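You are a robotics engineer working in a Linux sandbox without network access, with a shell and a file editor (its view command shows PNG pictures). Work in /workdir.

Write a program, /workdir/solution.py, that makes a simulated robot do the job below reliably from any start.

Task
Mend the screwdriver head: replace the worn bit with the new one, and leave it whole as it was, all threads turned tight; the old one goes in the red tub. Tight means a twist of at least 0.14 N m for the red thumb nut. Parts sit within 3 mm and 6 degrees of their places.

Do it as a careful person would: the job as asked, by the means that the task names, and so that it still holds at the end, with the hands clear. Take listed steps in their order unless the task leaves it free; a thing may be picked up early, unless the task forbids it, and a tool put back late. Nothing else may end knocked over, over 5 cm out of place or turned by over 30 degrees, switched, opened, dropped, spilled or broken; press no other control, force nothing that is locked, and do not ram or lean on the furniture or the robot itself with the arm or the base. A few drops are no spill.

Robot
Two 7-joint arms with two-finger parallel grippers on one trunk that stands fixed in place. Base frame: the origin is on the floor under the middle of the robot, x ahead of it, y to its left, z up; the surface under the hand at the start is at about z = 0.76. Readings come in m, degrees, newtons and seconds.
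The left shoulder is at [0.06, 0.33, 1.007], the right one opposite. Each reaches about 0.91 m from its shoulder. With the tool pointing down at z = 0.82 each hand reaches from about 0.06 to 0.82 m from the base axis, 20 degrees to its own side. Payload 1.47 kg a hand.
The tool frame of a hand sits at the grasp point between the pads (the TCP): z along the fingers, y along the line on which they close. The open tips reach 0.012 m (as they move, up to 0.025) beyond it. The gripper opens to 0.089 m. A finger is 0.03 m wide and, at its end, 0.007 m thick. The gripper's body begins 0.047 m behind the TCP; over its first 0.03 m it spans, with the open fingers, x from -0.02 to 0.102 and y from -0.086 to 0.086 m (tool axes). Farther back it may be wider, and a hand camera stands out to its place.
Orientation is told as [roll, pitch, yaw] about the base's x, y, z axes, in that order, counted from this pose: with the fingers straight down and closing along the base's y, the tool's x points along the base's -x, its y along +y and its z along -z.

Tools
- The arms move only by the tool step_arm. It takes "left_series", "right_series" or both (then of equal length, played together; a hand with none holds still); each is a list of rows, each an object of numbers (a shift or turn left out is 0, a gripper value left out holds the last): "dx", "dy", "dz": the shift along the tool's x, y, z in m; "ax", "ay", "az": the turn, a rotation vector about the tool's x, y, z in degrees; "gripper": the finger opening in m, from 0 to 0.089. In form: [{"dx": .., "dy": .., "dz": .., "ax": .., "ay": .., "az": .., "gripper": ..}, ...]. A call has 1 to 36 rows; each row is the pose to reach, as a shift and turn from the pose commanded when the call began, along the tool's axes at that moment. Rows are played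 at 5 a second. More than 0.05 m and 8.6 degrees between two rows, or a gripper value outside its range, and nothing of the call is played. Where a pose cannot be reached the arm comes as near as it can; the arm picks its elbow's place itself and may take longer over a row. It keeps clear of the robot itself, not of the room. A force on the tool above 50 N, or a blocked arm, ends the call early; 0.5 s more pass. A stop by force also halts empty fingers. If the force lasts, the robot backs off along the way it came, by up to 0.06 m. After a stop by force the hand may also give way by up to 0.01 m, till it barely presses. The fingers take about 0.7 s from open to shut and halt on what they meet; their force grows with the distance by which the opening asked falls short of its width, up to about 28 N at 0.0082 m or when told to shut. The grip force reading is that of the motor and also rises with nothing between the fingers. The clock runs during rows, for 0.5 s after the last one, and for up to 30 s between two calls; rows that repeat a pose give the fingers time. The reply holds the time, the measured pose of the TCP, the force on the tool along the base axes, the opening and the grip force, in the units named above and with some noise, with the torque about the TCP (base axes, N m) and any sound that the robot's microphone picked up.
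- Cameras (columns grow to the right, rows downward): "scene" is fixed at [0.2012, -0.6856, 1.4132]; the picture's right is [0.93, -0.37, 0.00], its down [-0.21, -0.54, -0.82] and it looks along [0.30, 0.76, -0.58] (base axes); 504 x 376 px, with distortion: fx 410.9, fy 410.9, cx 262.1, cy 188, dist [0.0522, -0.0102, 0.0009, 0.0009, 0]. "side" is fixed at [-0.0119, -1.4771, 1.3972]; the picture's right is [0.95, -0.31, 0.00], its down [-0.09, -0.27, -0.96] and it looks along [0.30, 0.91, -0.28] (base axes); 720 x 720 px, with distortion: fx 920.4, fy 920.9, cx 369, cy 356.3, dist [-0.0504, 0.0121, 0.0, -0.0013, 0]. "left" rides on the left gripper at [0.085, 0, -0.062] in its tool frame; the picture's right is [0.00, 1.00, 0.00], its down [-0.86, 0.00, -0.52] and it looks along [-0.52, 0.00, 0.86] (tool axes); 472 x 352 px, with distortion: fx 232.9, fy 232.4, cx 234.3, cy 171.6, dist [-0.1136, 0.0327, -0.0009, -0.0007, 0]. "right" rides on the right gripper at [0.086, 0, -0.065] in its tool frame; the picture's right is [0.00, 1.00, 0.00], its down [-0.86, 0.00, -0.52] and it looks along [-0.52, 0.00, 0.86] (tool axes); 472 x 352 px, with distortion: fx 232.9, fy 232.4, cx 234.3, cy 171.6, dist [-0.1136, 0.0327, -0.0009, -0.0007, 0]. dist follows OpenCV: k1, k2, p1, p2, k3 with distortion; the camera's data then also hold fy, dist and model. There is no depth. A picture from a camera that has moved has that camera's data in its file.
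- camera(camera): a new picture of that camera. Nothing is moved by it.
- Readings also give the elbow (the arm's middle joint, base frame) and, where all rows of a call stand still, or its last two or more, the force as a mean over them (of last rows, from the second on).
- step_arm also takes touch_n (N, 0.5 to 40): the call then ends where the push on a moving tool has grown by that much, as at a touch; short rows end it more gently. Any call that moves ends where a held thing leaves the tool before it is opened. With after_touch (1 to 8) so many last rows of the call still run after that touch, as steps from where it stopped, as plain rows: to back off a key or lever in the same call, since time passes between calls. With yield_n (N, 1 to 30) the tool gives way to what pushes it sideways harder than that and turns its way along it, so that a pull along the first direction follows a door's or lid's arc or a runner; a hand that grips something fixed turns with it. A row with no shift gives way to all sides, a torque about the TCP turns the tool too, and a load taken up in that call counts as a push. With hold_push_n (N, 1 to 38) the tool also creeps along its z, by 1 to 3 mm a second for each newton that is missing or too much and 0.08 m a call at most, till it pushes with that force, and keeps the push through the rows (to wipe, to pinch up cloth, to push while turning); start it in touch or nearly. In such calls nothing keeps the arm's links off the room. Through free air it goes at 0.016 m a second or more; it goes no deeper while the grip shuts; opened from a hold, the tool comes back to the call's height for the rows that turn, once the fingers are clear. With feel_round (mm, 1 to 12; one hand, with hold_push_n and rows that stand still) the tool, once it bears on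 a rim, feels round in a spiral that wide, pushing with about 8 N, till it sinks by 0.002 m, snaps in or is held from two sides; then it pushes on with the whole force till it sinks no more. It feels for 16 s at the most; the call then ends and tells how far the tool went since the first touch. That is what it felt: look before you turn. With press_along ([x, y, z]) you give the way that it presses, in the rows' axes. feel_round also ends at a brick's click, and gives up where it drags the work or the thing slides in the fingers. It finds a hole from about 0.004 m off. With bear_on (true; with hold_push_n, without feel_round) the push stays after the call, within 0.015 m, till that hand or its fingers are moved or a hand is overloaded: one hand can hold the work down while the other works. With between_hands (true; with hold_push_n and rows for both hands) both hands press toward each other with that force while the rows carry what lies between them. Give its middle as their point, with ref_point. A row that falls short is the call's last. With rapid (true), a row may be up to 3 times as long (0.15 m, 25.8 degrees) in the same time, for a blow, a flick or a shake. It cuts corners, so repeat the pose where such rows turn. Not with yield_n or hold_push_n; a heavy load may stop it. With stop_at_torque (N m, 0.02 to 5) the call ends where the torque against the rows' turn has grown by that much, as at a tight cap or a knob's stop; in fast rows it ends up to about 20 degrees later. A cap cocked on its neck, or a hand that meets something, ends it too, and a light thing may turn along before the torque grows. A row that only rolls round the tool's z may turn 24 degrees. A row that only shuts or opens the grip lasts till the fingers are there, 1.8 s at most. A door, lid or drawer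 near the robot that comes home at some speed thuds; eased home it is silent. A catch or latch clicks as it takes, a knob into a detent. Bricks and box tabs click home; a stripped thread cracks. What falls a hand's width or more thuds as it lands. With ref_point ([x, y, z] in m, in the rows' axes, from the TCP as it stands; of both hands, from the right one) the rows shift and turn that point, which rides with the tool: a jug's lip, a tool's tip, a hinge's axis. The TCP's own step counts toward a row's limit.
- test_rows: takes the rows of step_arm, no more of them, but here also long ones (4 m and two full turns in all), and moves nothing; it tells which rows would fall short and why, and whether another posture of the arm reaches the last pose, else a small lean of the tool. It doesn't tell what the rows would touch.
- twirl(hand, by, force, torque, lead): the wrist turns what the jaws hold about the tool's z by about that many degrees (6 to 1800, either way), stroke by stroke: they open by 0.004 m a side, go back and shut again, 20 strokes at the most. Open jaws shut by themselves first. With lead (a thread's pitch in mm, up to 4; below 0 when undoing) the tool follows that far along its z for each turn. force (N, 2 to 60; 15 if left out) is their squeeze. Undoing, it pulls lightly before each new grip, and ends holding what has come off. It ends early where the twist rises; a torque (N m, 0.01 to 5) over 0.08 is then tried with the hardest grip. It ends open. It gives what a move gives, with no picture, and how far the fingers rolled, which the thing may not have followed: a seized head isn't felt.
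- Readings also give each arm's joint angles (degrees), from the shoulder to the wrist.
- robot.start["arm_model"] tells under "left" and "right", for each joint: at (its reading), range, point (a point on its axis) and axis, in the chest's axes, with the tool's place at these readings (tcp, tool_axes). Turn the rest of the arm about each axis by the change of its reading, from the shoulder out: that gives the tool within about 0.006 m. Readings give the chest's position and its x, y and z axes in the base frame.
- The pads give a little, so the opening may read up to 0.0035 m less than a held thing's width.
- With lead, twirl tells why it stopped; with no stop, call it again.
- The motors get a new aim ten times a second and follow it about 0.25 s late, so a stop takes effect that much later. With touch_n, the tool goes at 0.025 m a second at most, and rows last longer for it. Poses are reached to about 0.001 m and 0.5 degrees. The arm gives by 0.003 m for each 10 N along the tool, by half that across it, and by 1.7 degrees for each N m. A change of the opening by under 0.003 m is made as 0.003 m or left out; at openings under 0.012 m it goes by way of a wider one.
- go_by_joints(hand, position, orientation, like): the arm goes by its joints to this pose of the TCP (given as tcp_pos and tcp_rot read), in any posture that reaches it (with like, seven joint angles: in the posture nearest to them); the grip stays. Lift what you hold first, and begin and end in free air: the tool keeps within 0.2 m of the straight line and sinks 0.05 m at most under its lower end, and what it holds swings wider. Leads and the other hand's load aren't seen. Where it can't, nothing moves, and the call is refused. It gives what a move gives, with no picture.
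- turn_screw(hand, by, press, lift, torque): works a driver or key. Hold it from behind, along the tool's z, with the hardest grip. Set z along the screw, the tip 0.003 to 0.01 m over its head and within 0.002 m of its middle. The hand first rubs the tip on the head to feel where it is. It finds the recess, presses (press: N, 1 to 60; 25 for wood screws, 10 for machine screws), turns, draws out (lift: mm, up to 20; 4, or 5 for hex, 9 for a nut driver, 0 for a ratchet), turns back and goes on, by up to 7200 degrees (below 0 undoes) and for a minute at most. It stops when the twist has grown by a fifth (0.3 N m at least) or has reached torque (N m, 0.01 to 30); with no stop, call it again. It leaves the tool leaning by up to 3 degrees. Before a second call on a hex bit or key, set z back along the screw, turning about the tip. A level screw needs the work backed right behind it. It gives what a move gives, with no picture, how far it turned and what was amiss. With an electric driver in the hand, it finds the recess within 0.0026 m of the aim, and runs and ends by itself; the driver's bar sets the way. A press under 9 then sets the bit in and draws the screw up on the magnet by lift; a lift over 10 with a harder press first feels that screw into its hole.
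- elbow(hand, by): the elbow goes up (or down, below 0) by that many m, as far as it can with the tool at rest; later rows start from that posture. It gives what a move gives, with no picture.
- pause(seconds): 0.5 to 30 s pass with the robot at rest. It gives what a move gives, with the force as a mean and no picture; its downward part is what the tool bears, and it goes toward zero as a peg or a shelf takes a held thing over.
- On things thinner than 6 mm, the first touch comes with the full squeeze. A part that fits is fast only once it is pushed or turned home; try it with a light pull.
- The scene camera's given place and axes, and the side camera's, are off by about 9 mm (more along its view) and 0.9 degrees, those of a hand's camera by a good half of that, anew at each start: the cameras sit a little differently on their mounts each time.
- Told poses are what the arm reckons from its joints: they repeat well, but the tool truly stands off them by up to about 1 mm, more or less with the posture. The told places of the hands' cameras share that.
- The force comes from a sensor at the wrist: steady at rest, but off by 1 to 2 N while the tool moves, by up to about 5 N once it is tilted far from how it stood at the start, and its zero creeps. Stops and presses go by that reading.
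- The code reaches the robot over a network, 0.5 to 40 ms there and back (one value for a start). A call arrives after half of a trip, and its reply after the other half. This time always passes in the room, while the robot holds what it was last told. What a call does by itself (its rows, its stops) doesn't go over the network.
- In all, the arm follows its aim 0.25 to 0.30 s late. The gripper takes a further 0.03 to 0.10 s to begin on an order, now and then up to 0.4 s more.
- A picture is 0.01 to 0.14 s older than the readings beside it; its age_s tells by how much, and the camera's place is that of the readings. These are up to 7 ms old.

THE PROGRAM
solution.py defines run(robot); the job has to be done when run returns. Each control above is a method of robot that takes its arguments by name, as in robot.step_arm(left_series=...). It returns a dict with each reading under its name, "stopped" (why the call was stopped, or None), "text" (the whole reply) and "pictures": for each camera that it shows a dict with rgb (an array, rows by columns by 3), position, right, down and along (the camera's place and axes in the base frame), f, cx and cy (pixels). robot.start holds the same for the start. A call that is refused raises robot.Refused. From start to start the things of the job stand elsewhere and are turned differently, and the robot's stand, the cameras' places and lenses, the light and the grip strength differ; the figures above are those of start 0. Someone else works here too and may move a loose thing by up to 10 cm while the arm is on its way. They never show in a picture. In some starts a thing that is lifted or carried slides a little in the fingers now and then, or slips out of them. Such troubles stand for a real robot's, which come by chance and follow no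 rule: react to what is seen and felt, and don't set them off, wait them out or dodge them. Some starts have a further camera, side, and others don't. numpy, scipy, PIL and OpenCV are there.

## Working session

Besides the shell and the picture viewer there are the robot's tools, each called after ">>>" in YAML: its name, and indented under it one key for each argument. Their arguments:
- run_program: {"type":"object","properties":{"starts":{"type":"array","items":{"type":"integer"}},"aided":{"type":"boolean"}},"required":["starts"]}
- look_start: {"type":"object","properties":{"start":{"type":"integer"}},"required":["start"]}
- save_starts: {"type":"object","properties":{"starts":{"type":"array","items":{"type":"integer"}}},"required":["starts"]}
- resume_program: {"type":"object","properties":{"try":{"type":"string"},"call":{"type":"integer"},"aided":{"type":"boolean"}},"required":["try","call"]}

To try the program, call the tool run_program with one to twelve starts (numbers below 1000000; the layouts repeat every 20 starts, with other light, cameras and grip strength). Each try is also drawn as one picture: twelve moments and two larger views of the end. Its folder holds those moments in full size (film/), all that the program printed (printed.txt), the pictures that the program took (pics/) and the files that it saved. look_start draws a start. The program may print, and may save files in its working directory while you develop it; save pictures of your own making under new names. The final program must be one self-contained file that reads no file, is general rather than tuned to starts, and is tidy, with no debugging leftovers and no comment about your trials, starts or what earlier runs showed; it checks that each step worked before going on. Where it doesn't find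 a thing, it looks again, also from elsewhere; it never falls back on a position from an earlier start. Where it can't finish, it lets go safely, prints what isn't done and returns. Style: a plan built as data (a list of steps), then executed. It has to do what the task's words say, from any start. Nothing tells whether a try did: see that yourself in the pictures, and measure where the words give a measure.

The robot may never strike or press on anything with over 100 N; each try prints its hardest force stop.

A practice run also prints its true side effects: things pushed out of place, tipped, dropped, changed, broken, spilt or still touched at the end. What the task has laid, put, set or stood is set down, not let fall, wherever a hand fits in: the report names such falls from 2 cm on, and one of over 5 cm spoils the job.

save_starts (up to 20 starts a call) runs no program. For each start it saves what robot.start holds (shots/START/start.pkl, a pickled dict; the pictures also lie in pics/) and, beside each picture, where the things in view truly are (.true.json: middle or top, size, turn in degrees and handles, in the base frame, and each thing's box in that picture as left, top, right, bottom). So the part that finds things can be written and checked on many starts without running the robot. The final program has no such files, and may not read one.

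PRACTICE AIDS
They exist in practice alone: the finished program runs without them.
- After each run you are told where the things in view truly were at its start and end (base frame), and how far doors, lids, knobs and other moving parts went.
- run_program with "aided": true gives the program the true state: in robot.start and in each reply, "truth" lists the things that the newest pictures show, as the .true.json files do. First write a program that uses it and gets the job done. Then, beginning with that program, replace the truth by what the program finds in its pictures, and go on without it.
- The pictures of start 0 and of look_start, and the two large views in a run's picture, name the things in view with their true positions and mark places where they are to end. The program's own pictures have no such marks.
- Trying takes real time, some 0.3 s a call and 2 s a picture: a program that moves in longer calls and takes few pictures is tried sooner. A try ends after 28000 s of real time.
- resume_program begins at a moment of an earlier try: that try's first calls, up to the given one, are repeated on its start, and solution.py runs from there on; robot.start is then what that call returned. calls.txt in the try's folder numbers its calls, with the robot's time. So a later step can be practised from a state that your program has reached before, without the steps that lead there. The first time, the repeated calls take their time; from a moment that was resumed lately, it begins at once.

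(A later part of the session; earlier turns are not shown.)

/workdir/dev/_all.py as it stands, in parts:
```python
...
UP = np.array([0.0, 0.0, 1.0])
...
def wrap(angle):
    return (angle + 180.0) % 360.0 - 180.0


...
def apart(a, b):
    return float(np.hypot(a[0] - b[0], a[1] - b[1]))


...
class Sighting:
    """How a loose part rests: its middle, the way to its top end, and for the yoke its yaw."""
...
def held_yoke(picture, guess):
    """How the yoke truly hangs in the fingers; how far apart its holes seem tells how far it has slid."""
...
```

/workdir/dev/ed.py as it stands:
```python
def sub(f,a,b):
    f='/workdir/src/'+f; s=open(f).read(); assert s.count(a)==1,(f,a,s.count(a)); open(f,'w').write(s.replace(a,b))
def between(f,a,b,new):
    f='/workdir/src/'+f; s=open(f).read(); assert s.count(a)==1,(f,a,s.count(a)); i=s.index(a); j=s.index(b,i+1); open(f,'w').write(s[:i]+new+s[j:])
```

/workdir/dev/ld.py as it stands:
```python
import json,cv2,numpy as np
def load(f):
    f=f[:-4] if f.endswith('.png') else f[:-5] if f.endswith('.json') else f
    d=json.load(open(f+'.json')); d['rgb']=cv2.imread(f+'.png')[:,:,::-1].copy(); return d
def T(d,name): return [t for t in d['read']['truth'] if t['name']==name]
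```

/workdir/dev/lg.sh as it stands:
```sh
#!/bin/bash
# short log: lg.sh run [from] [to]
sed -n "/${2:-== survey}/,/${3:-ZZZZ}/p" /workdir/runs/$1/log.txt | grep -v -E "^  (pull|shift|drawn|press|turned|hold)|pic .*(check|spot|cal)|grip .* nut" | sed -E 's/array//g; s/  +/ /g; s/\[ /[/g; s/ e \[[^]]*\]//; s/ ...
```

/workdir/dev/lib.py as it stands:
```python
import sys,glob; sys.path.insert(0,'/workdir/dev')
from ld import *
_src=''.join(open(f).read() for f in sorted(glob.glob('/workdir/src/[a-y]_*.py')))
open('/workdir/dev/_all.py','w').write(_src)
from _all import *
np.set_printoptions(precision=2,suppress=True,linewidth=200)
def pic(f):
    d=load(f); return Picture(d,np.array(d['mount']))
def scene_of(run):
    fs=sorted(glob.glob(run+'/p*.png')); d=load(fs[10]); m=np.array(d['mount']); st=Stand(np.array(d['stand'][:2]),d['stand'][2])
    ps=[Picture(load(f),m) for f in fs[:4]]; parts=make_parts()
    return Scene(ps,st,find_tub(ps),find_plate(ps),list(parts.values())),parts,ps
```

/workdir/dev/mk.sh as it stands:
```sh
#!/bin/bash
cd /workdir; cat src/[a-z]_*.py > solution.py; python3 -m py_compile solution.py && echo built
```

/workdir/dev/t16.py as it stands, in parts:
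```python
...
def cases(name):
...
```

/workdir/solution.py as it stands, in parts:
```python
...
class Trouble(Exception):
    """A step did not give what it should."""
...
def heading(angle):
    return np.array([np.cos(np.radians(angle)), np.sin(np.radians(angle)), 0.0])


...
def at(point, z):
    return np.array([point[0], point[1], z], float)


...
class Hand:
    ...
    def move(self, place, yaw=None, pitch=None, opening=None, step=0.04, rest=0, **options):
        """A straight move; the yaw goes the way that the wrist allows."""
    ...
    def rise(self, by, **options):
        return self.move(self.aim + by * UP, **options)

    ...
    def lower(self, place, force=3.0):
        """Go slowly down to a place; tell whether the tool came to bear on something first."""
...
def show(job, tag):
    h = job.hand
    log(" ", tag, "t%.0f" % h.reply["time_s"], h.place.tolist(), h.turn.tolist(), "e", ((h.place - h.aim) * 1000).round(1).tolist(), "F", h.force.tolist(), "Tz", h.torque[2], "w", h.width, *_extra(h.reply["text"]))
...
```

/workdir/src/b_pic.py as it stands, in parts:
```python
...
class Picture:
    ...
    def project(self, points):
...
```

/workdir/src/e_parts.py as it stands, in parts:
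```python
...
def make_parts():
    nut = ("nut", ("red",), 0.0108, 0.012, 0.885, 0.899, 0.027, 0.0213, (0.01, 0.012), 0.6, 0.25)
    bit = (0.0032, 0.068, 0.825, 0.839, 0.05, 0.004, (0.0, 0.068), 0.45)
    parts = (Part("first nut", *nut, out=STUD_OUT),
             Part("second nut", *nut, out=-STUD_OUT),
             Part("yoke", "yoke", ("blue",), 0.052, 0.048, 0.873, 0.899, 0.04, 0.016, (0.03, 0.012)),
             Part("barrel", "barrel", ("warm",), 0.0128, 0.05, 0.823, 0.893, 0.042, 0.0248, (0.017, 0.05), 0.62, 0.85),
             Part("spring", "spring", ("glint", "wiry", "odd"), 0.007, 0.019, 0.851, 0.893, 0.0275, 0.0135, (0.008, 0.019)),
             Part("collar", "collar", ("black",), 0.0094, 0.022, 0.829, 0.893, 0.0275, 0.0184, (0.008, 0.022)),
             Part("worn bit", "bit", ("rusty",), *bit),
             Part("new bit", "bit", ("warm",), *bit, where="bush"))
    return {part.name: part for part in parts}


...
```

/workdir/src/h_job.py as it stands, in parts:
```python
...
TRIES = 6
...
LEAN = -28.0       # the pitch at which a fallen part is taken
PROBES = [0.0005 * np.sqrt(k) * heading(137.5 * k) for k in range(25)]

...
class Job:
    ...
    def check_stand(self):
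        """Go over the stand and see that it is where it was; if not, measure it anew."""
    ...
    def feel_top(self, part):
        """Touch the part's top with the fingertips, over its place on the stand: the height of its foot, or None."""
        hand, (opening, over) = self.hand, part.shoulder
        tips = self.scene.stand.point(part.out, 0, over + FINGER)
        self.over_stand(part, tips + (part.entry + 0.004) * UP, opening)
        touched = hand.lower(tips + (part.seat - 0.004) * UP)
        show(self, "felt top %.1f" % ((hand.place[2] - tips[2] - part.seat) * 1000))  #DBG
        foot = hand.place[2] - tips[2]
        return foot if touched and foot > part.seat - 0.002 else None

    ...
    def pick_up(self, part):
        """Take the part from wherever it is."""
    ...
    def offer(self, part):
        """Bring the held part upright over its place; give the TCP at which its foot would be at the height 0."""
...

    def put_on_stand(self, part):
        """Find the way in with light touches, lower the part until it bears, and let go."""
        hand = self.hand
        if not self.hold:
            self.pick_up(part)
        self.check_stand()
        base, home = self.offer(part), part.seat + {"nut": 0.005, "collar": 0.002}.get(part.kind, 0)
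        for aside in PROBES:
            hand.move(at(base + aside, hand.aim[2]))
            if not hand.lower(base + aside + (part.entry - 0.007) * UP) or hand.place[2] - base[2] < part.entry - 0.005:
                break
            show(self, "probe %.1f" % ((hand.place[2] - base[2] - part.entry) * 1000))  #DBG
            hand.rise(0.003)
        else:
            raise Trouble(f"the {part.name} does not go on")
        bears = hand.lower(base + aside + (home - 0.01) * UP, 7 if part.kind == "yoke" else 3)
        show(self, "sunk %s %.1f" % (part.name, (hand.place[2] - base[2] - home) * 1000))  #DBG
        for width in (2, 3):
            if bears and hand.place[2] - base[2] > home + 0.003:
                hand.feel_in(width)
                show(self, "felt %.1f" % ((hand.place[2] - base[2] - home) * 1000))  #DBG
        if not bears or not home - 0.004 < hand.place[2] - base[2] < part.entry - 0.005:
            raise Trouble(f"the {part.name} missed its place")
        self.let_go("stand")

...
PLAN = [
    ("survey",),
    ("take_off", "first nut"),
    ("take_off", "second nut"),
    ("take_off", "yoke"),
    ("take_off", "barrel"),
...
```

```bash
cd /workdir/dev && cat > t18.py <<'E'
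from lib import *
for f in sorted(glob.glob('/workdir/runs/023*/p*held.png'))+['/workdir/runs/023_start9/p041_check.png','/workdir/runs/023_start9/p043_spot.png','/workdir/runs/023_start9/p046_check.png']:
    d=load(f); p=pic(f); tcp=np.array(d['read']['right_tcp_pos']); g=Sighting(tcp-0.016*UP,UP,d['read']['right_tcp_rot'][2]-90)
    s=held_yoke(p,g); print(f[-28:],(s.middle-g.middle)*1000,wrap(s.yaw-g.yaw),d['read']['right_grip_width'],d['read']['right_tcp_rot'],d['stand'][2])
E
python3 t18.py; cd ..; grep -h -A1 -E "sunk yoke" runs/023*/log.txt | cut -c1-60; grep -c probe runs/023*/log.txt; grep -h twists runs/023*/log.txt | cut -c1-150
```

```text
ns/023_start12/p042_held.png [ 0.21 -0.06  1.01] -0.2549419705290745 0.0158 [0.0, -0.2, 14.2] 283.934398490737
ns/023_start20/p050_held.png [-0.38 -0.43  0.8 ] -8.363984815673575e-05 0.016 [0.1, 0.1, 22.6] 292.91256911287337
ns/023_start23/p049_held.png [0.24 0.26 1.02] -0.3711337394063037 0.016 [0.0, 0.1, 8.3] 278.3106426732305
ns/023_start34/p041_held.png [0.21 0.18 1.24] -0.3494725714101037 0.0159 [0.4, 0.2, -53.2] 217.1098198247743
ns/023_start35/p051_held.png [-0.63  0.42  0.8 ] -0.24964381812091574 0.0159 [0.2, 0.1, -14.8] 255.37323094274942
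ns/023_start36/p086_held.png [-0.03 -0.1   1.73] 0.2730247370022596 0.016 [-0.2, -0.2, -36.4] 233.88954172865607
ns/023_start37/p045_held.png [-0.6  -0.24  1.02] -0.13112790416045073 0.016 [0.0, 0.1, 19.9] 289.9367620873088
uns/023_start9/p042_held.png [ 0.29 -0.03  0.04] -3.7474810805658194 0.016 [0.2, 0.1, 7.5] 277.2483420875799
uns/023_start9/p047_held.png [-0.03  0.06  0.13] -2.089630469834418 0.016 [0.1, 0.0, 7.1] 277.2483420875799
ns/023_start9/p041_check.png [ 0.07 -0.07  0.36] -3.664751146541704 0.016 [0.1, 0.2, -83.0] 277.2483420875799
uns/023_start9/p043_spot.png [-0.36  0.88  1.37] -13.406658497245218 0.0156 [0.0, -0.2, -68.6] 277.2483420875799
ns/023_start9/p046_check.png [ 0.18 -0.32 -0.09] -2.1478685023873823 0.016 [0.0, 0.0, -82.7] 277.2483420875799
  sunk yoke 0.8 t642 [0.6157, 0.0011, 0.9128] [0.0, -0.1, 14
  felt top 0.0 t653 [0.6159, 0.001, 0.91] [0.0, -0.2, -166.3
--
  sunk yoke 0.6 t674 [0.5652, -0.0243, 0.9128] [0.1, 0.1, 23
  felt top 0.0 t685 [0.5642, -0.0241, 0.91] [-0.1, -0.1, -15
--
  sunk yoke 1.2 t740 [0.4365, -0.1944, 0.9132] [0.0, 0.1, 8.
  felt top -0.6 t750 [0.4364, -0.1941, 0.9094] [0.0, 0.1, -1
--
  sunk yoke 11.4 t620 [0.5528, -0.1047, 0.9232] [0.1, 0.1, -
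  felt 0.7 t624 [0.5529, -0.1049, 0.9125] [-0.2, -0.2, -52.3
--
  sunk yoke 0.9 t665 [0.4318, -0.2196, 0.9131] [0.1, -0.1, -
  felt top -0.1 t676 [0.4309, -0.2192, 0.9099] [-0.1, 0.0, 1
--
  sunk yoke 11.0 t897 [0.569, -0.162, 0.9223] [0.1, 0.0, -36
  felt 1.1 t902 [0.5694, -0.1627, 0.9124] [0.4, 0.0, -36.0] 
--
  sunk yoke 1.0 t674 [0.574, -0.1028, 0.913] [0.0, -0.2, 19.
  felt top -0.4 t684 [0.5727, -0.1027, 0.9096] [0.0, 0.0, -1
--
  sunk yoke 10.9 t772 [0.5127, -0.1524, 0.9238] [0.1, 0.0, 9
  felt 1.2 t778 [0.5108, -0.1534, 0.9141] [0.2, -1.0, 9.2] e
runs/023_start12/log.txt:0
runs/023_start20/log.txt:0
runs/023_start23/log.txt:9
runs/023_start34/log.txt:0
runs/023_start35/log.txt:2
runs/023_start36/log.txt:0
runs/023_start37/log.txt:0
runs/023_start9/log.txt:25
  twists [0.16 0.16 0.2  0.2  0.24]
  twists [0.17 0.15 0.17 0.15]
  twists [0.2  0.17 0.09 0.07 0.01 0.11 0.26 0.31]
  twists [0.18 0.17 0.2  0.21]
  twists [0.16 0.13 0.09 0.05 0.11 0.26]
  twists [0.35 0.26 0.25]
  twists [0.13 0.06 0.18 0.22 0.28]
  twists [0.12 0.19 0.16 0.21]
  twists [0.27 0.28 0.3 ]
  twists [0.09 0.14 0.17 0.21 0.23]
  twists [0.13 0.17 0.17 0.2 ]
  twists [0.31 0.25 0.28]
  twists [0.08 0.12 0.21 0.14 0.11 0.08]
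  twists [0.18 0.19 0.25]
  twists [0.11 0.11 0.15 0.16 0.26]
  twists [0.17 0.17 0.21 0.13 0.1  0.09]
  twists [0.21 0.25 0.28]
  twists [0.16 0.13 0.12 0.21 0.25]
  twists [0.08 0.03 0.1  0.13 0.12 0.15]
  twists [0.23 0.25 0.27]
  twists [0.14 0.26 0.23]
  twists [0.18 0.13 0.21 0.2  0.23]
  twists [0.04 0.04 0.09 0.14 0.16 0.13]
  twists [0.25 0.21 0.29]
```

```bash
cd /workdir/dev && grep -l crack ../runs/0[12]*/log.txt; python3 - <<'E'
from ed import *
sub('e_parts.py','(0.0, 0.068), 0.45)','(0.0, 0.067), 0.45)')
sub('h_job.py','(part.seat - 0.004) * UP)\n        show(self, "felt top','(part.seat - 0.005) * UP)\n        show(self, "felt top')
between('h_job.py','    def put_on_stand(self, part):','''        show(self, "sunk''','''    def start_on(self, part):
        """Find the way in with light touches; give the TCP at which the part's foot would then be at the height 0."""
        hand = self.hand
        for count in (3, 12, len(PROBES)):
            for base in self.offer(part) + PROBES[:count]:
                hand.move(at(base, hand.aim[2]))
                if not hand.lower(base + (part.entry - 0.007) * UP) or hand.place[2] - base[2] < part.entry - 0.005:
                    return base
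                show(self, "probe %.1f" % ((hand.place[2] - base[2] - part.entry) * 1000))  #DBG
                hand.rise(0.003)
        raise Trouble(f"the {part.name} does not go on")

    def put_on_stand(self, part):
        """Lower the part into its place until it bears, and let go."""
        hand = self.hand
        if not self.hold:
            self.pick_up(part)
        self.check_stand()
        base, home = self.start_on(part), part.seat + {"nut": 0.005, "collar": 0.002}.get(part.kind, 0)
        bears = hand.lower(base + (home - 0.01) * UP, 7 if part.kind == "yoke" else 3)
''')
sub('h_job.py','for count in (3, 12, len(PROBES)):','for count in (3, len(PROBES)):')
sub('h_job.py','PROBES = [0.0005 * np.sqrt(k) * heading(137.5 * k) for k in range(25)]','PROBES = np.array([0.0005 * np.sqrt(k) * heading(137.5 * k) for k in range(25)])')
E
cd ..; dev/mk.sh; cat dev/drop.py >> solution.py; cat >> solution.py <<'E'
SEED=0; TRIES=4; STEPS=PLAN
_run=run
def run(robot):
    global DROPS
    rs=np.random.RandomState(int(abs(sum(robot.start["right_tcp_pos"]))*1e4)%100000)
    DROPS=[["first nut","worn bit"],["yoke","new bit"],["barrel","second nut"],["spring","yoke"],["collar","first nut"]][rs.randint(5)]
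    print(DROPS); _run(robot)
E
```

```text
built
```

>>> run_program:
  starts: [13,14,15,16,17,18,19,1]
  aided: true

```text
start 13: the program ran to its end; ended at 1040 s after 658 calls; force stops 0; side effects: none; picture: runs/024_start13/film.png
truly, at the start (base frame, m): service stand middle [0.42, -0.146, 0.83], turned -126.0 degrees; new bit middle [0.481, -0.439, 0.8], turned -87.0 degrees; brass barrel middle [0.42, -0.146, 0.848], turned -126.0 degrees; nose yoke middle [0.414, -0.141, 0.897], turned -126.0 degrees; red thumb nut middle [0.444, -0.114, 0.891], turned -126.0 degrees; red thumb nut middle [0.397, -0.178, 0.891], turned -126.0 degrees; head scrap top [0.441, 0.116, 0.764], turned -85.0 degrees; red tub middle [0.441, 0.116, 0.777], turned -85.0 degrees
truly, at the end (base frame, m): service stand middle [0.418, -0.147, 0.83], turned -126.0 degrees; new bit middle [0.419, -0.147, 0.859], turned -169.0 degrees; brass barrel middle [0.42, -0.147, 0.848], turned 146.0 degrees; nose yoke middle [0.412, -0.142, 0.897], turned -126.0 degrees; red thumb nut middle [0.442, -0.115, 0.891], turned 140.0 degrees; red thumb nut middle [0.395, -0.179, 0.891], turned -170.0 degrees; head scrap top [0.441, 0.116, 0.764], turned -85.0 degrees; green bit stand middle [0.481, -0.439, 0.769], turned -87.0 degrees; tape strip middle [0.619, -0.325, 0.76], turned -94.0 degrees; round sticker middle [0.67, -0.264, 0.76], turned -24.0 degrees
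truly, parts that move: separator door turns from 0 (shut) to 110 (open) degrees: 0 at the start, 0 to 0 on the way, 0 at the end; vibration dial turns from -110 (shut) to 110 (open) degrees: -0 at the start, -0 to -0 on the way, -0 at the end; screwdriver trigger turns from 0 (shut) to 3 (open) degrees: -0 at the start, -0 to -0 on the way, -0 at the end; feeder power switch turns from -24 (shut) to 24 (open) degrees: 24 at the start, 24 to 24 on the way, 24 at the end; screwdriver direction switch slides from -4 (shut) to 4 (open) mm: -4 at the start, -4 to -4 on the way, -4 at the end; test button slides from 0 (shut) to 2 (open) mm: -0 at the start, -0 to -0 on the way, -0 at the end; tester power switch turns from -24 (shut) to 24 (open) degrees: -24 at the start, -24 to -24 on the way, -24 at the end
['barrel', 'second nut']

start 14: the program ran to its end; ended at 1212 s after 764 calls; force stops 0; side effects: none; picture: runs/024_start14/film.png
truly, at the start (base frame, m): service stand middle [0.552, -0.105, 0.83], turned -143.0 degrees; new bit middle [0.49, -0.347, 0.8], turned -90.0 degrees; brass barrel middle [0.552, -0.105, 0.848], turned -143.0 degrees; nose yoke middle [0.547, -0.098, 0.897], turned -143.0 degrees; red thumb nut middle [0.584, -0.08, 0.891], turned -143.0 degrees; red thumb nut middle [0.52, -0.129, 0.891], turned -143.0 degrees; head scrap top [0.484, 0.207, 0.764], turned -80.0 degrees; red tub middle [0.484, 0.207, 0.777], turned -80.0 degrees; green bit stand middle [0.49, -0.347, 0.769], turned -90.0 degrees
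truly, at the end (base frame, m): service stand middle [0.552, -0.105, 0.83], turned -143.0 degrees; new bit middle [0.552, -0.105, 0.859], turned 161.0 degrees; brass barrel middle [0.553, -0.104, 0.848], turned 122.0 degrees; nose yoke middle [0.548, -0.098, 0.897], turned -143.0 degrees; red thumb nut middle [0.584, -0.08, 0.891], turned -115.0 degrees; red thumb nut middle [0.52, -0.129, 0.891], turned 63.0 degrees; worn bit middle [0.485, 0.203, 0.767], turned -166.0 degrees; head scrap top [0.484, 0.207, 0.764], turned -80.0 degrees; green bit stand middle [0.49, -0.347, 0.769], turned -90.0 degrees; tape strip middle [0.62, -0.254, 0.76], turned -94.0 degrees
truly, parts that move: separator door turns from 0 (shut) to 110 (open) degrees: 0 at the start, 0 to 0 on the way, 0 at the end; screwdriver trigger turns from 0 (shut) to 3 (open) degrees: -0 at the start, -0 to -0 on the way, -0 at the end; hopper lid turns from 0 (shut) to 108 (open) degrees: -0 at the start, -0 to -0 on the way, -0 at the end; screwdriver direction switch slides from -4 (shut) to 4 (open) mm: -4 at the start, -4 to -4 on the way, -4 at the end; tester power switch turns from -24 (shut) to 24 (open) degrees: -24 at the start, -24 to -24 on the way, -24 at the end; test button slides from 0 (shut) to 2 (open) mm: -0 at the start, -0 to -0 on the way, -0 at the end
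['yoke', 'new bit']
t825 yoke : there is no room to take the yoke

start 15: the program ran to its end; ended at 1319 s after 836 calls; force stops 0; side effects: none; picture: runs/024_start15/film.png
truly, at the start (base frame, m): service stand middle [0.432, -0.219, 0.83], turned -104.0 degrees; new bit middle [0.441, -0.461, 0.8], turned -105.0 degrees; brass barrel middle [0.432, -0.219, 0.848], turned -104.0 degrees; nose yoke middle [0.423, -0.217, 0.897], turned -104.0 degrees; red thumb nut middle [0.442, -0.18, 0.891], turned -104.0 degrees; red thumb nut middle [0.422, -0.258, 0.891], turned -104.0 degrees; head scrap top [0.42, 0.105, 0.764], turned -97.0 degrees; green bit stand middle [0.441, -0.461, 0.769], turned -105.0 degrees; separator door middle [0.669, -0.691, 0.974], turned to 0.0 degrees (shut 0.0, open 110.0); vibration dial middle [0.659, -0.758, 1.068], turned to -0.0 degrees (shut -110.0, open 110.0); red tub middle [0.42, 0.105, 0.777], turned -97.0 degrees; tape strip middle [0.591, -0.335, 0.76], turned -91.0 degrees; clear screw tube middle [0.553, -0.709, 0.823]; screwdriver trigger middle [0.492, -0.713, 0.803], turned to -0.0 degrees (shut 0.0, open 3.0); auto-feed screwdriver middle [0.533, -0.662, 0.782], turned -141.0 degrees; screwdriver direction switch middle [0.442, -0.748, 0.8], slid to -0.004 (shut -0.004, open 0.004)
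truly, at the end (base frame, m): service stand middle [0.431, -0.219, 0.83], turned -105.0 degrees; new bit middle [0.431, -0.219, 0.859], turned -163.0 degrees; brass barrel middle [0.432, -0.219, 0.848], turned 92.0 degrees; nose yoke middle [0.424, -0.217, 0.897], turned -104.0 degrees; red thumb nut middle [0.441, -0.181, 0.891], turned 166.0 degrees; red thumb nut middle [0.421, -0.258, 0.891], turned -75.0 degrees; worn bit middle [0.42, 0.1, 0.767], turned 176.0 degrees; head scrap top [0.42, 0.105, 0.764], turned -97.0 degrees; tape strip middle [0.591, -0.335, 0.76], turned -91.0 degrees; green bit stand middle [0.441, -0.461, 0.769], turned -105.0 degrees; screwdriver head leaflet middle [0.729, -0.186, 0.893], turned -89.0 degrees; round sticker middle [0.638, -0.272, 0.76], turned -21.0 degrees
truly, parts that move: separator door turns from 0 (shut) to 110 (open) degrees: 0 at the start, 0 to 0 on the way, 0 at the end; vibration dial turns from -110 (shut) to 110 (open) degrees: -0 at the start, -0 to -0 on the way, -0 at the end; screwdriver trigger turns from 0 (shut) to 3 (open) degrees: -0 at the start, -0 to -0 on the way, -0 at the end; screwdriver direction switch slides from -4 (shut) to 4 (open) mm: -4 at the start, -4 to -4 on the way, -4 at the end; tester power switch turns from -24 (shut) to 24 (open) degrees: -24 at the start, -24 to -24 on the way, -24 at the end; test button slides from 0 (shut) to 2 (open) mm: -0 at the start, -0 to -0 on the way, -0 at the end
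['barrel', 'second nut']
t734 collar : the collar does not go on

start 16: the program ran to its end; ended at 1064 s after 651 calls; force stops 0; side effects: none; picture: runs/024_start16/film.png
truly, at the start (base frame, m): service stand middle [0.569, -0.162, 0.83], turned -126.0 degrees; new bit middle [0.546, -0.334, 0.8], turned -105.0 degrees; brass barrel middle [0.569, -0.162, 0.848], turned -126.0 degrees; nose yoke middle [0.562, -0.157, 0.897], turned -126.0 degrees; red thumb nut middle [0.592, -0.129, 0.891], turned -126.0 degrees; red thumb nut middle [0.546, -0.194, 0.891], turned -126.0 degrees; head scrap top [0.548, 0.183, 0.764], turned -85.0 degrees; green bit stand middle [0.546, -0.334, 0.769], turned -105.0 degrees; red tub middle [0.548, 0.183, 0.777], turned -85.0 degrees
truly, at the end (base frame, m): service stand middle [0.569, -0.162, 0.83], turned -126.0 degrees; new bit middle [0.569, -0.162, 0.859], turned 159.0 degrees; brass barrel middle [0.57, -0.162, 0.848], turned 135.0 degrees; nose yoke middle [0.563, -0.157, 0.897], turned -126.0 degrees; red thumb nut middle [0.592, -0.129, 0.891], turned 115.0 degrees; red thumb nut middle [0.546, -0.194, 0.891], turned 105.0 degrees; head scrap top [0.548, 0.183, 0.764], turned -85.0 degrees; green bit stand middle [0.546, -0.333, 0.769], turned -105.0 degrees; tape strip middle [0.704, -0.214, 0.76], turned -84.0 degrees; round sticker middle [0.743, -0.146, 0.76], turned -14.0 degrees; screwdriver head leaflet middle [0.849, -0.053, 0.893], turned -85.0 degrees
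truly, parts that move: screwdriver direction switch slides from -4 (shut) to 4 (open) mm: -4 at the start, -4 to -4 on the way, -4 at the end; screwdriver trigger turns from 0 (shut) to 3 (open) degrees: -0 at the start, -0 to -0 on the way, -0 at the end; vibration dial turns from -110 (shut) to 110 (open) degrees: -0 at the start, -0 to -0 on the way, -0 at the end; separator door turns from 0 (shut) to 110 (open) degrees: 0 at the start, 0 to 0 on the way, 0 at the end; feeder power switch turns from -24 (shut) to 24 (open) degrees: 24 at the start, 24 to 24 on the way, 24 at the end; counter reset button slides from 0 (shut) to 2 (open) mm: -0 at the start, -0 to -0 on the way, -0 at the end; tester power switch turns from -24 (shut) to 24 (open) degrees: -24 at the start, -24 to -24 on the way, -24 at the end; test button slides from 0 (shut) to 2 (open) mm: -0 at the start, -0 to -0 on the way, -0 at the end
['first nut', 'worn bit']
t688 yoke : the fingers did not close on the yoke

start 17: the program ran to its end; ended at 1067 s after 657 calls; force stops 0; side effects: none; picture: runs/024_start17/film.png
truly, at the start (base frame, m): service stand middle [0.573, -0.103, 0.83], turned -70.0 degrees; new bit middle [0.534, -0.398, 0.8], turned -103.0 degrees; brass barrel middle [0.573, -0.103, 0.848], turned -70.0 degrees; nose yoke middle [0.565, -0.105, 0.897], turned -70.0 degrees; red thumb nut middle [0.559, -0.065, 0.891], turned -70.0 degrees; red thumb nut middle [0.586, -0.14, 0.891], turned -70.0 degrees; head scrap top [0.572, 0.161, 0.764], turned -126.0 degrees; red tub middle [0.572, 0.161, 0.777], turned -126.0 degrees
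truly, at the end (base frame, m): service stand middle [0.573, -0.103, 0.83], turned -70.0 degrees; new bit middle [0.573, -0.102, 0.859], turned -128.0 degrees; brass barrel middle [0.573, -0.102, 0.848], turned -130.0 degrees; nose yoke middle [0.565, -0.105, 0.897], turned -70.0 degrees; red thumb nut middle [0.559, -0.065, 0.891], turned -158.0 degrees; red thumb nut middle [0.586, -0.14, 0.891], turned -157.0 degrees; worn bit middle [0.57, 0.157, 0.767], turned -26.0 degrees; head scrap top [0.572, 0.161, 0.764], turned -126.0 degrees; screwdriver head leaflet middle [0.831, -0.177, 0.893], turned -95.0 degrees; tape strip middle [0.684, -0.315, 0.76], turned -97.0 degrees; green bit stand middle [0.534, -0.398, 0.769], turned -103.0 degrees; red tub middle [0.572, 0.161, 0.777], turned -126.0 degrees
truly, parts that move: separator door turns from 0 (shut) to 110 (open) degrees: 0 at the start, 0 to 0 on the way, 0 at the end; screwdriver trigger turns from 0 (shut) to 3 (open) degrees: -0 at the start, -0 to -0 on the way, -0 at the end; screwdriver direction switch slides from -4 (shut) to 4 (open) mm: -4 at the start, -4 to -4 on the way, -4 at the end; tester power switch turns from -24 (shut) to 24 (open) degrees: -24 at the start, -24 to -24 on the way, -24 at the end; test button slides from 0 (shut) to 2 (open) mm: -0 at the start, -0 to -0 on the way, -0 at the end
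['collar', 'first nut']
t885 first nut : the fingers did not close on the first nut

start 18: the program ran to its end; ended at 1094 s after 654 calls; force stops 0; side effects: none; picture: runs/024_start18/film.png
truly, at the start (base frame, m): service stand middle [0.39, -0.084, 0.83], turned -32.0 degrees; new bit middle [0.565, -0.289, 0.8], turned -119.0 degrees; brass barrel middle [0.39, -0.084, 0.848], turned -32.0 degrees; nose yoke middle [0.385, -0.091, 0.897], turned -32.0 degrees; red thumb nut middle [0.356, -0.063, 0.891], turned -32.0 degrees; red thumb nut middle [0.424, -0.104, 0.891], turned -32.0 degrees; head scrap top [0.474, 0.199, 0.764], turned -56.0 degrees; red tub middle [0.474, 0.199, 0.777], turned -56.0 degrees
truly, at the end (base frame, m): service stand middle [0.39, -0.084, 0.83], turned -32.0 degrees; new bit middle [0.39, -0.083, 0.859], turned 60.0 degrees; brass barrel middle [0.391, -0.083, 0.848], turned -58.0 degrees; nose yoke middle [0.386, -0.09, 0.897], turned -32.0 degrees; red thumb nut middle [0.356, -0.063, 0.891], turned 107.0 degrees; red thumb nut middle [0.424, -0.104, 0.891], turned 139.0 degrees; worn bit middle [0.473, 0.193, 0.767], turned 28.0 degrees; head scrap top [0.474, 0.199, 0.764], turned -56.0 degrees; green bit stand middle [0.565, -0.289, 0.769], turned -119.0 degrees; tape strip middle [0.654, -0.21, 0.76], turned -88.0 degrees
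truly, parts that move: separator door turns from 0 (shut) to 110 (open) degrees: 0 at the start, 0 to 0 on the way, 0 at the end; vibration dial turns from -110 (shut) to 110 (open) degrees: -0 at the start, -0 to -0 on the way, -0 at the end; screwdriver trigger turns from 0 (shut) to 3 (open) degrees: -0 at the start, -0 to -0 on the way, -0 at the end; feeder power switch turns from -24 (shut) to 24 (open) degrees: 24 at the start, 24 to 24 on the way, 24 at the end; screwdriver direction switch slides from -4 (shut) to 4 (open) mm: -4 at the start, -4 to -4 on the way, -4 at the end; test button slides from 0 (shut) to 2 (open) mm: -0 at the start, -0 to -0 on the way, -0 at the end
['barrel', 'second nut']

start 19: the program ran to its end; ended at 1418 s after 884 calls; force stops 0; side effects: none; picture: runs/024_start19/film.png
truly, at the start (base frame, m): service stand middle [0.364, -0.129, 0.83], turned -81.0 degrees; new bit middle [0.436, -0.302, 0.8], turned -131.0 degrees; brass barrel middle [0.364, -0.129, 0.848], turned -81.0 degrees; nose yoke middle [0.355, -0.13, 0.897], turned -81.0 degrees; red thumb nut middle [0.358, -0.089, 0.891], turned -81.0 degrees; red thumb nut middle [0.37, -0.168, 0.891], turned -81.0 degrees; head scrap top [0.481, 0.261, 0.764], turned -121.0 degrees; green bit stand middle [0.436, -0.302, 0.769], turned -131.0 degrees; red tub middle [0.481, 0.261, 0.777], turned -121.0 degrees; tape strip middle [0.604, -0.211, 0.76], turned -94.0 degrees; separator door middle [0.663, -0.57, 0.974], turned to 0.0 degrees (shut 0.0, open 110.0); screwdriver trigger middle [0.486, -0.583, 0.803], turned to -0.0 degrees (shut 0.0, open 3.0); clear screw tube middle [0.547, -0.582, 0.823]
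truly, at the end (base frame, m): service stand middle [0.364, -0.129, 0.83], turned -81.0 degrees; new bit middle [0.364, -0.129, 0.859], turned 175.0 degrees; brass barrel middle [0.364, -0.129, 0.848], turned -169.0 degrees; nose yoke middle [0.356, -0.13, 0.897], turned -81.0 degrees; red thumb nut middle [0.357, -0.09, 0.891], turned -175.0 degrees; red thumb nut middle [0.37, -0.169, 0.891], turned -159.0 degrees; worn bit middle [0.482, 0.258, 0.767], turned -29.0 degrees; head scrap top [0.481, 0.261, 0.764], turned -121.0 degrees; green bit stand middle [0.436, -0.302, 0.769], turned -131.0 degrees; tape strip middle [0.604, -0.211, 0.76], turned -94.0 degrees; round sticker middle [0.655, -0.15, 0.76], turned -24.0 degrees
truly, parts that move: separator door turns from 0 (shut) to 110 (open) degrees: 0 at the start, 0 to 0 on the way, 0 at the end; screwdriver trigger turns from 0 (shut) to 3 (open) degrees: -0 at the start, -0 to -0 on the way, -0 at the end; screwdriver direction switch slides from -4 (shut) to 4 (open) mm: -4 at the start, -4 to -4 on the way, -4 at the end; tester power switch turns from -24 (shut) to 24 (open) degrees: -24 at the start, -24 to -24 on the way, -24 at the end; test button slides from 0 (shut) to 2 (open) mm: -0 at the start, -0 to -0 on the way, -0 at the end
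['collar', 'first nut']

start 1: the program ran to its end; ended at 1053 s after 671 calls; force stops 0; side effects: none; picture: runs/024_start1/film.png
truly, at the start (base frame, m): service stand middle [0.568, -0.207, 0.83], turned -116.0 degrees; new bit middle [0.514, -0.379, 0.8], turned -91.0 degrees; brass barrel middle [0.568, -0.207, 0.848], turned -116.0 degrees; nose yoke middle [0.56, -0.203, 0.897], turned -116.0 degrees; red thumb nut middle [0.586, -0.171, 0.891], turned -116.0 degrees; red thumb nut middle [0.55, -0.243, 0.891], turned -116.0 degrees; head scrap top [0.472, 0.163, 0.764], turned -102.0 degrees; red tub middle [0.472, 0.163, 0.777], turned -102.0 degrees; green bit stand middle [0.514, -0.379, 0.769], turned -91.0 degrees; tape strip middle [0.629, -0.256, 0.76], turned -89.0 degrees; round sticker middle [0.673, -0.191, 0.76], turned -18.0 degrees
truly, at the end (base frame, m): service stand middle [0.566, -0.207, 0.83], turned -116.0 degrees; new bit middle [0.566, -0.207, 0.859], turned -163.0 degrees; brass barrel middle [0.566, -0.208, 0.848], turned 142.0 degrees; nose yoke middle [0.559, -0.204, 0.897], turned -116.0 degrees; red thumb nut middle [0.583, -0.171, 0.891], turned 129.0 degrees; red thumb nut middle [0.548, -0.243, 0.891], turned 147.0 degrees; head scrap top [0.472, 0.163, 0.764], turned -102.0 degrees; tape strip middle [0.629, -0.256, 0.76], turned -89.0 degrees; green bit stand middle [0.513, -0.379, 0.769], turned -91.0 degrees; round sticker middle [0.673, -0.191, 0.76], turned -18.0 degrees; screwdriver head leaflet middle [0.791, -0.091, 0.893], turned -86.0 degrees; torn foam tray middle [0.728, -0.408, 0.767], turned -92.0 degrees; separator door middle [0.721, -0.608, 0.974], turned to 0.0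 degrees (shut 0.0, open 110.0)
truly, parts that move: separator door turns from 0 (shut) to 110 (open) degrees: 0 at the start, 0 to 0 on the way, 0 at the end; vibration dial turns from -110 (shut) to 110 (open) degrees: -0 at the start, -0 to -0 on the way, -0 at the end; screwdriver trigger turns from 0 (shut) to 3 (open) degrees: -0 at the start, -0 to -0 on the way, -0 at the end; screwdriver direction switch slides from -4 (shut) to 4 (open) mm: -4 at the start, -4 to -4 on the way, -4 at the end
['spring', 'yoke']
```

```bash
cd /workdir; for s in 13 14 15 16 17 18 19 1; do echo "## $s"; grep -E "OPENED|seen|TROUBLE|fallen" runs/024_start$s/log.txt | sed -E 's/array//g; s/  +/ /g; s/\[ /[/g; s/ t[0-9]+ .*//; s/ at \[[^]]*\]//' | awk '/OPENED|TROUBLE|fallen/{f=1; print; next} f||!/ 0$/{print; if ($0 ~ / 0$/) f=0}' | grep -v "part slipped" | cut -c1-150; done
```

```text
## 13
 OPENED on second nut 2 12
 seen second nut -> (([0.4844, -0.2113, 0.766 ]), ([0., 0., 1.]), 0.0, 0.87) true [0.484, -0.211, 0.766] -124.0 0
 OPENED on barrel 2 12
 seen barrel -> (([0.4867, -0.0715, 0.785 ]), ([0., 0., 1.]), 0.0, 0.88) true [0.486, -0.071, 0.785] -122.0 0
## 14
 OPENED on yoke 5 14
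 seen yoke -> (([0.3974, 0.0405, 0.784 ]), ([0., 0., 1.]), -130.9, 1.0) true [0.391, 0.046, 0.784] -131.0 0
 OPENED on new bit 1 14
 seen new bit -> (([0.5087, -0.2486, 0.7632]), ([0.15, 0.99, 0. ]), 0.0, 0.63) true [0.509, -0.249, 0.763] 173.0 92
 fallen 0.1
 seen new bit -> (([0.3449, -0.3613, 0.7632]), ([0.12, 0.99, 0. ]), 0.0, 0.66) true [0.345, -0.362, 0.763] 176.0 92
 fallen 0.3
 seen collar -> (([0.3932, -0.2741, 0.771 ]), ([0., 0., 1.]), 0.0, 0.92) true [0.394, -0.274, 0.771] -155.0 0
 TROUBLE there is no room to take the yoke
 seen yoke -> None true [0.363, 0.082, 0.784] -127.0 0
## 15
 OPENED on second nut 5 12
 seen second nut -> (([0.3509, -0.015 , 0.766 ]), ([0., 0., 1.]), 0.0, 0.82) true [0.351, -0.015, 0.766] -71.0 0
 OPENED on barrel 2 15
 seen barrel -> (([0.3535, -0.1197, 0.7728]), ([-0.88, 0.48, 0. ]), 0.0, 0.92) true [0.354, -0.119, 0.772] -119.0 90
 fallen -0.8
 seen barrel -> (([0.2855, 0.0543, 0.785 ]), ([0., 0., 1.]), 0.0, 0.87) true [0.285, 0.055, 0.785] -134.0 0
 TROUBLE the collar does not go on
 seen collar -> (([0.4078, -0.5767, 0.771 ]), ([0., 0., 1.]), 0.0, 0.92) true [0.408, -0.577, 0.771] 128.0 0
 seen yoke -> (([0.2971, 0.2015, 0.784 ]), ([0., 0., 1.]), -82.1, 1.0) true [0.289, 0.201, 0.784] -82.0 0
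## 16
 OPENED on first nut 0 12
 OPENED on worn bit 8 27
 seen worn bit -> (([0.5582, -0.0667, 0.7632]), ([-0.66, -0.75, 0. ]), 0.0, 0.73) true [0.558, -0.068, 0.763] 132.0 92
 fallen 1.3
 seen new bit -> (([0.5463, -0.3326, 0.8 ]), ([0., 0., 1.]), 0.0, 0.0) true [0.546, -0.334, 0.8] -105.0 0
 TROUBLE the fingers did not close on the yoke
 seen yoke -> (([0.405 , 0.0832, 0.784 ]), ([0., 0., 1.]), -105.0, 1.0) true [0.397, 0.085, 0.784] -105.0 0
## 17
 OPENED on first nut 4 12
 seen first nut -> (([0.4574, -0.0198, 0.766 ]), ([0., 0., 1.]), 0.0, 0.86) true [0.457, -0.02, 0.766] -43.0 0
 OPENED on collar 3 12
 seen collar -> (([0.4374, -0.0834, 0.771 ]), ([0., 0., 1.]), 0.0, 0.91) true [0.437, -0.084, 0.771] -57.0 0
 TROUBLE the fingers did not close on the first nut
 seen first nut -> (([0.4686, 0.0537, 0.766 ]), ([0., 0., 1.]), 0.0, 0.86) true [0.468, 0.054, 0.766] -47.0 0
## 18
 OPENED on second nut 5 12
 seen second nut -> (([0.4128, -0.2583, 0.766 ]), ([0., 0., 1.]), 0.0, 0.87) true [0.413, -0.258, 0.766] -55.0 0
 OPENED on barrel 2 12
 seen barrel -> (([0.5059, -0.1374, 0.7728]), ([-0.71, 0.7 , 0. ]), 0.0, 0.92) true [0.505, -0.137, 0.772] -134.0 90
 fallen -1.2
 seen barrel -> (([0.5535, -0.1532, 0.785 ]), ([0., 0., 1.]), 0.0, 0.89) true [0.553, -0.152, 0.785] 15.0 0
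## 19
 OPENED on first nut 4 11
 seen first nut -> (([0.5154, -0.1734, 0.766 ]), ([0., 0., 1.]), 0.0, 0.87) true [0.515, -0.173, 0.766] -83.0 180
 seen yoke -> (([0.3629, 0.138 , 0.784 ]), ([0., 0., 1.]), -92.2, 1.0) true [0.354, 0.138, 0.784] -92.0 0
 OPENED on collar 8 15
 seen collar -> (([0.5667, -0.3466, 0.771 ]), ([0., 0., 1.]), 0.0, 0.92) true [0.566, -0.346, 0.771] -125.0 0
 seen collar -> (([0.585 , -0.38 , 0.7694]), ([0.99, -0.15, -0. ]), 0.0, 0.87) true [0.585, -0.38, 0.769] -94.0 90
 fallen 0.0
 seen collar -> (([0.5554, -0.3343, 0.7694]), ([0.52, -0.85, -0. ]), 0.0, 0.94) true [0.555, -0.334, 0.769] -151.0 90
 fallen 0.0
 seen collar -> None true [0.473, -0.357, 0.769] 136.0 90
 seen collar -> (([0.4753, -0.3584, 0.7694]), ([-0.68, -0.73, -0. ]), 0.0, 0.8) true [0.473, -0.357, 0.769] 136.0 90
 fallen 0.1
 seen collar -> (([0.5557, -0.3338, 0.771 ]), ([-0., -0., -1.]), 0.0, 0.92) true None None None
 fallen 0.2
 seen collar -> (([0.4852, -0.0546, 0.7694]), ([0.5 , -0.87, -0. ]), 0.0, 0.91) true [0.485, -0.054, 0.769] -152.0 90
 fallen -0.2
 seen collar -> (([0.5049, -0.1148, 0.771 ]), ([0., 0., 1.]), 0.0, 0.91) true [0.504, -0.115, 0.771] 96.0 0
 seen collar -> (([0.5079, -0.1141, 0.771 ]), ([0., 0., 1.]), 0.0, 0.76) true [0.505, -0.114, 0.771] 92.0 0
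 seen yoke -> (([0.3648, 0.1378, 0.784 ]), ([0., 0., 1.]), -89.8, 1.0) true [0.356, 0.138, 0.784] -90.0 0
 seen first nut -> (([0.5194, -0.172 , 0.766 ]), ([0., 0., 1.]), 0.0, 0.88) true [0.519, -0.172, 0.766] -80.0 180
## 1
 OPENED on yoke 5 13
 seen yoke -> (([0.468 , -0.0502, 0.784 ]), ([0., 0., 1.]), -100.6, 1.0) true [0.46, -0.048, 0.784] -101.0 0
 OPENED on spring 3 13
 seen spring -> (([0.4476, -0.3043, 0.7695]), ([0., 0., 1.]), 0.0, 0.89) true [0.448, -0.304, 0.769] -132.0 0
```

```bash
cd /workdir && W=200 dev/lg.sh 024_start19 "== screw_on second" | head -20; cd dev; cat > t19.py <<'E'
from lib import *
from t16 import cases
rows={'0':[],'180':[],'90':[]}
for name in ('first nut','second nut'):
  for run,fs,near,tr,rest in cases(name):
    if tr is None or rest[1] not in rows or apart(tr,near)>0.02: continue
    for f in fs:
        p=pic(f); u,v=p.project(tr).round().astype(int); im=cv2.imread(f)[v-20:v+20,u-20:u+20]
        if im.shape[:2]==(40,40): rows[rest[1]].append(cv2.resize(im,None,fx=3,fy=3,interpolation=cv2.INTER_CUBIC))
pad=lambda r:np.hstack((r+[r[0]*0]*10)[:10])
cv2.imwrite('/tmp/m.png',np.vstack([pad(rows['0'][::9]),pad(rows['180']),pad(rows['90'])]))
E
python3 t19.py
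```

```text
== screw_on second nut t1099 [-8.5 -21. 40.2 142.9 16.7 54.6 11.3]
088_c 089_c  seen second nut at [0.3213 0.0262] -> (([0.321 , 0.0262, 0.766 ]), ([0., 0., 1.]), 0.0, 0.86) true [0.321, 0.026, 0.766] -61.0 0
 probe -1.2 t1133 [0.358, -0.0898, 0.9248] [0.0, 0.0, -80.9] F [-0.9, 0.4, 0.4] w 0.0213 TOUCH
 sunk second nut -0.1 t1138 [0.3576, -0.0899, 0.9169] [0.0, -0.1, -81.0] F [-0.9, 0.6, 1.3] w 0.0213 TOUCH
 twists [0.09 0.12 0.15]
 twists [0.24 0.16 0.26]
 felt top 0.4 t1262 [0.3585, -0.0892, 0.9224] [0.1, 0.0, -81.1] F [-0.9, 0.4, 1.0] w 0.0105 TOUCH
== screw_on first nut t1262 [-3.7 -17.8 40.6 138.5 13.8 55.9 -71.1]
091_c 092_c  seen first nut at [0.519 -0.172] -> (([0.5194, -0.172 , 0.766 ]), ([0., 0., 1.]), 0.0, 0.88) true [0.519, -0.172, 0.766] -80.0 180
 probe -0.5 t1299 [0.3707, -0.1683, 0.9257] [-0.1, 0.1, -81.0] F [-0.7, 0.6, 0.9] w 0.0216 TOUCH
 sunk first nut -0.1 t1304 [0.3696, -0.1676, 0.9171] [-0.1, -0.3, -81.1] F [-0.3, 0.8, 1.3] w 0.0213 TOUCH
 twists [0.26 0.25 0.35]
 felt top 0.2 t1416 [0.3705, -0.1685, 0.9222] [0.0, -0.1, -80.9] F [-1.3, 0.6, 1.5] w 0.0105 TOUCH
== withdraw t1416 [9.9 -21.1 16.9 144.8 7.2 55.7 -77.5]
```

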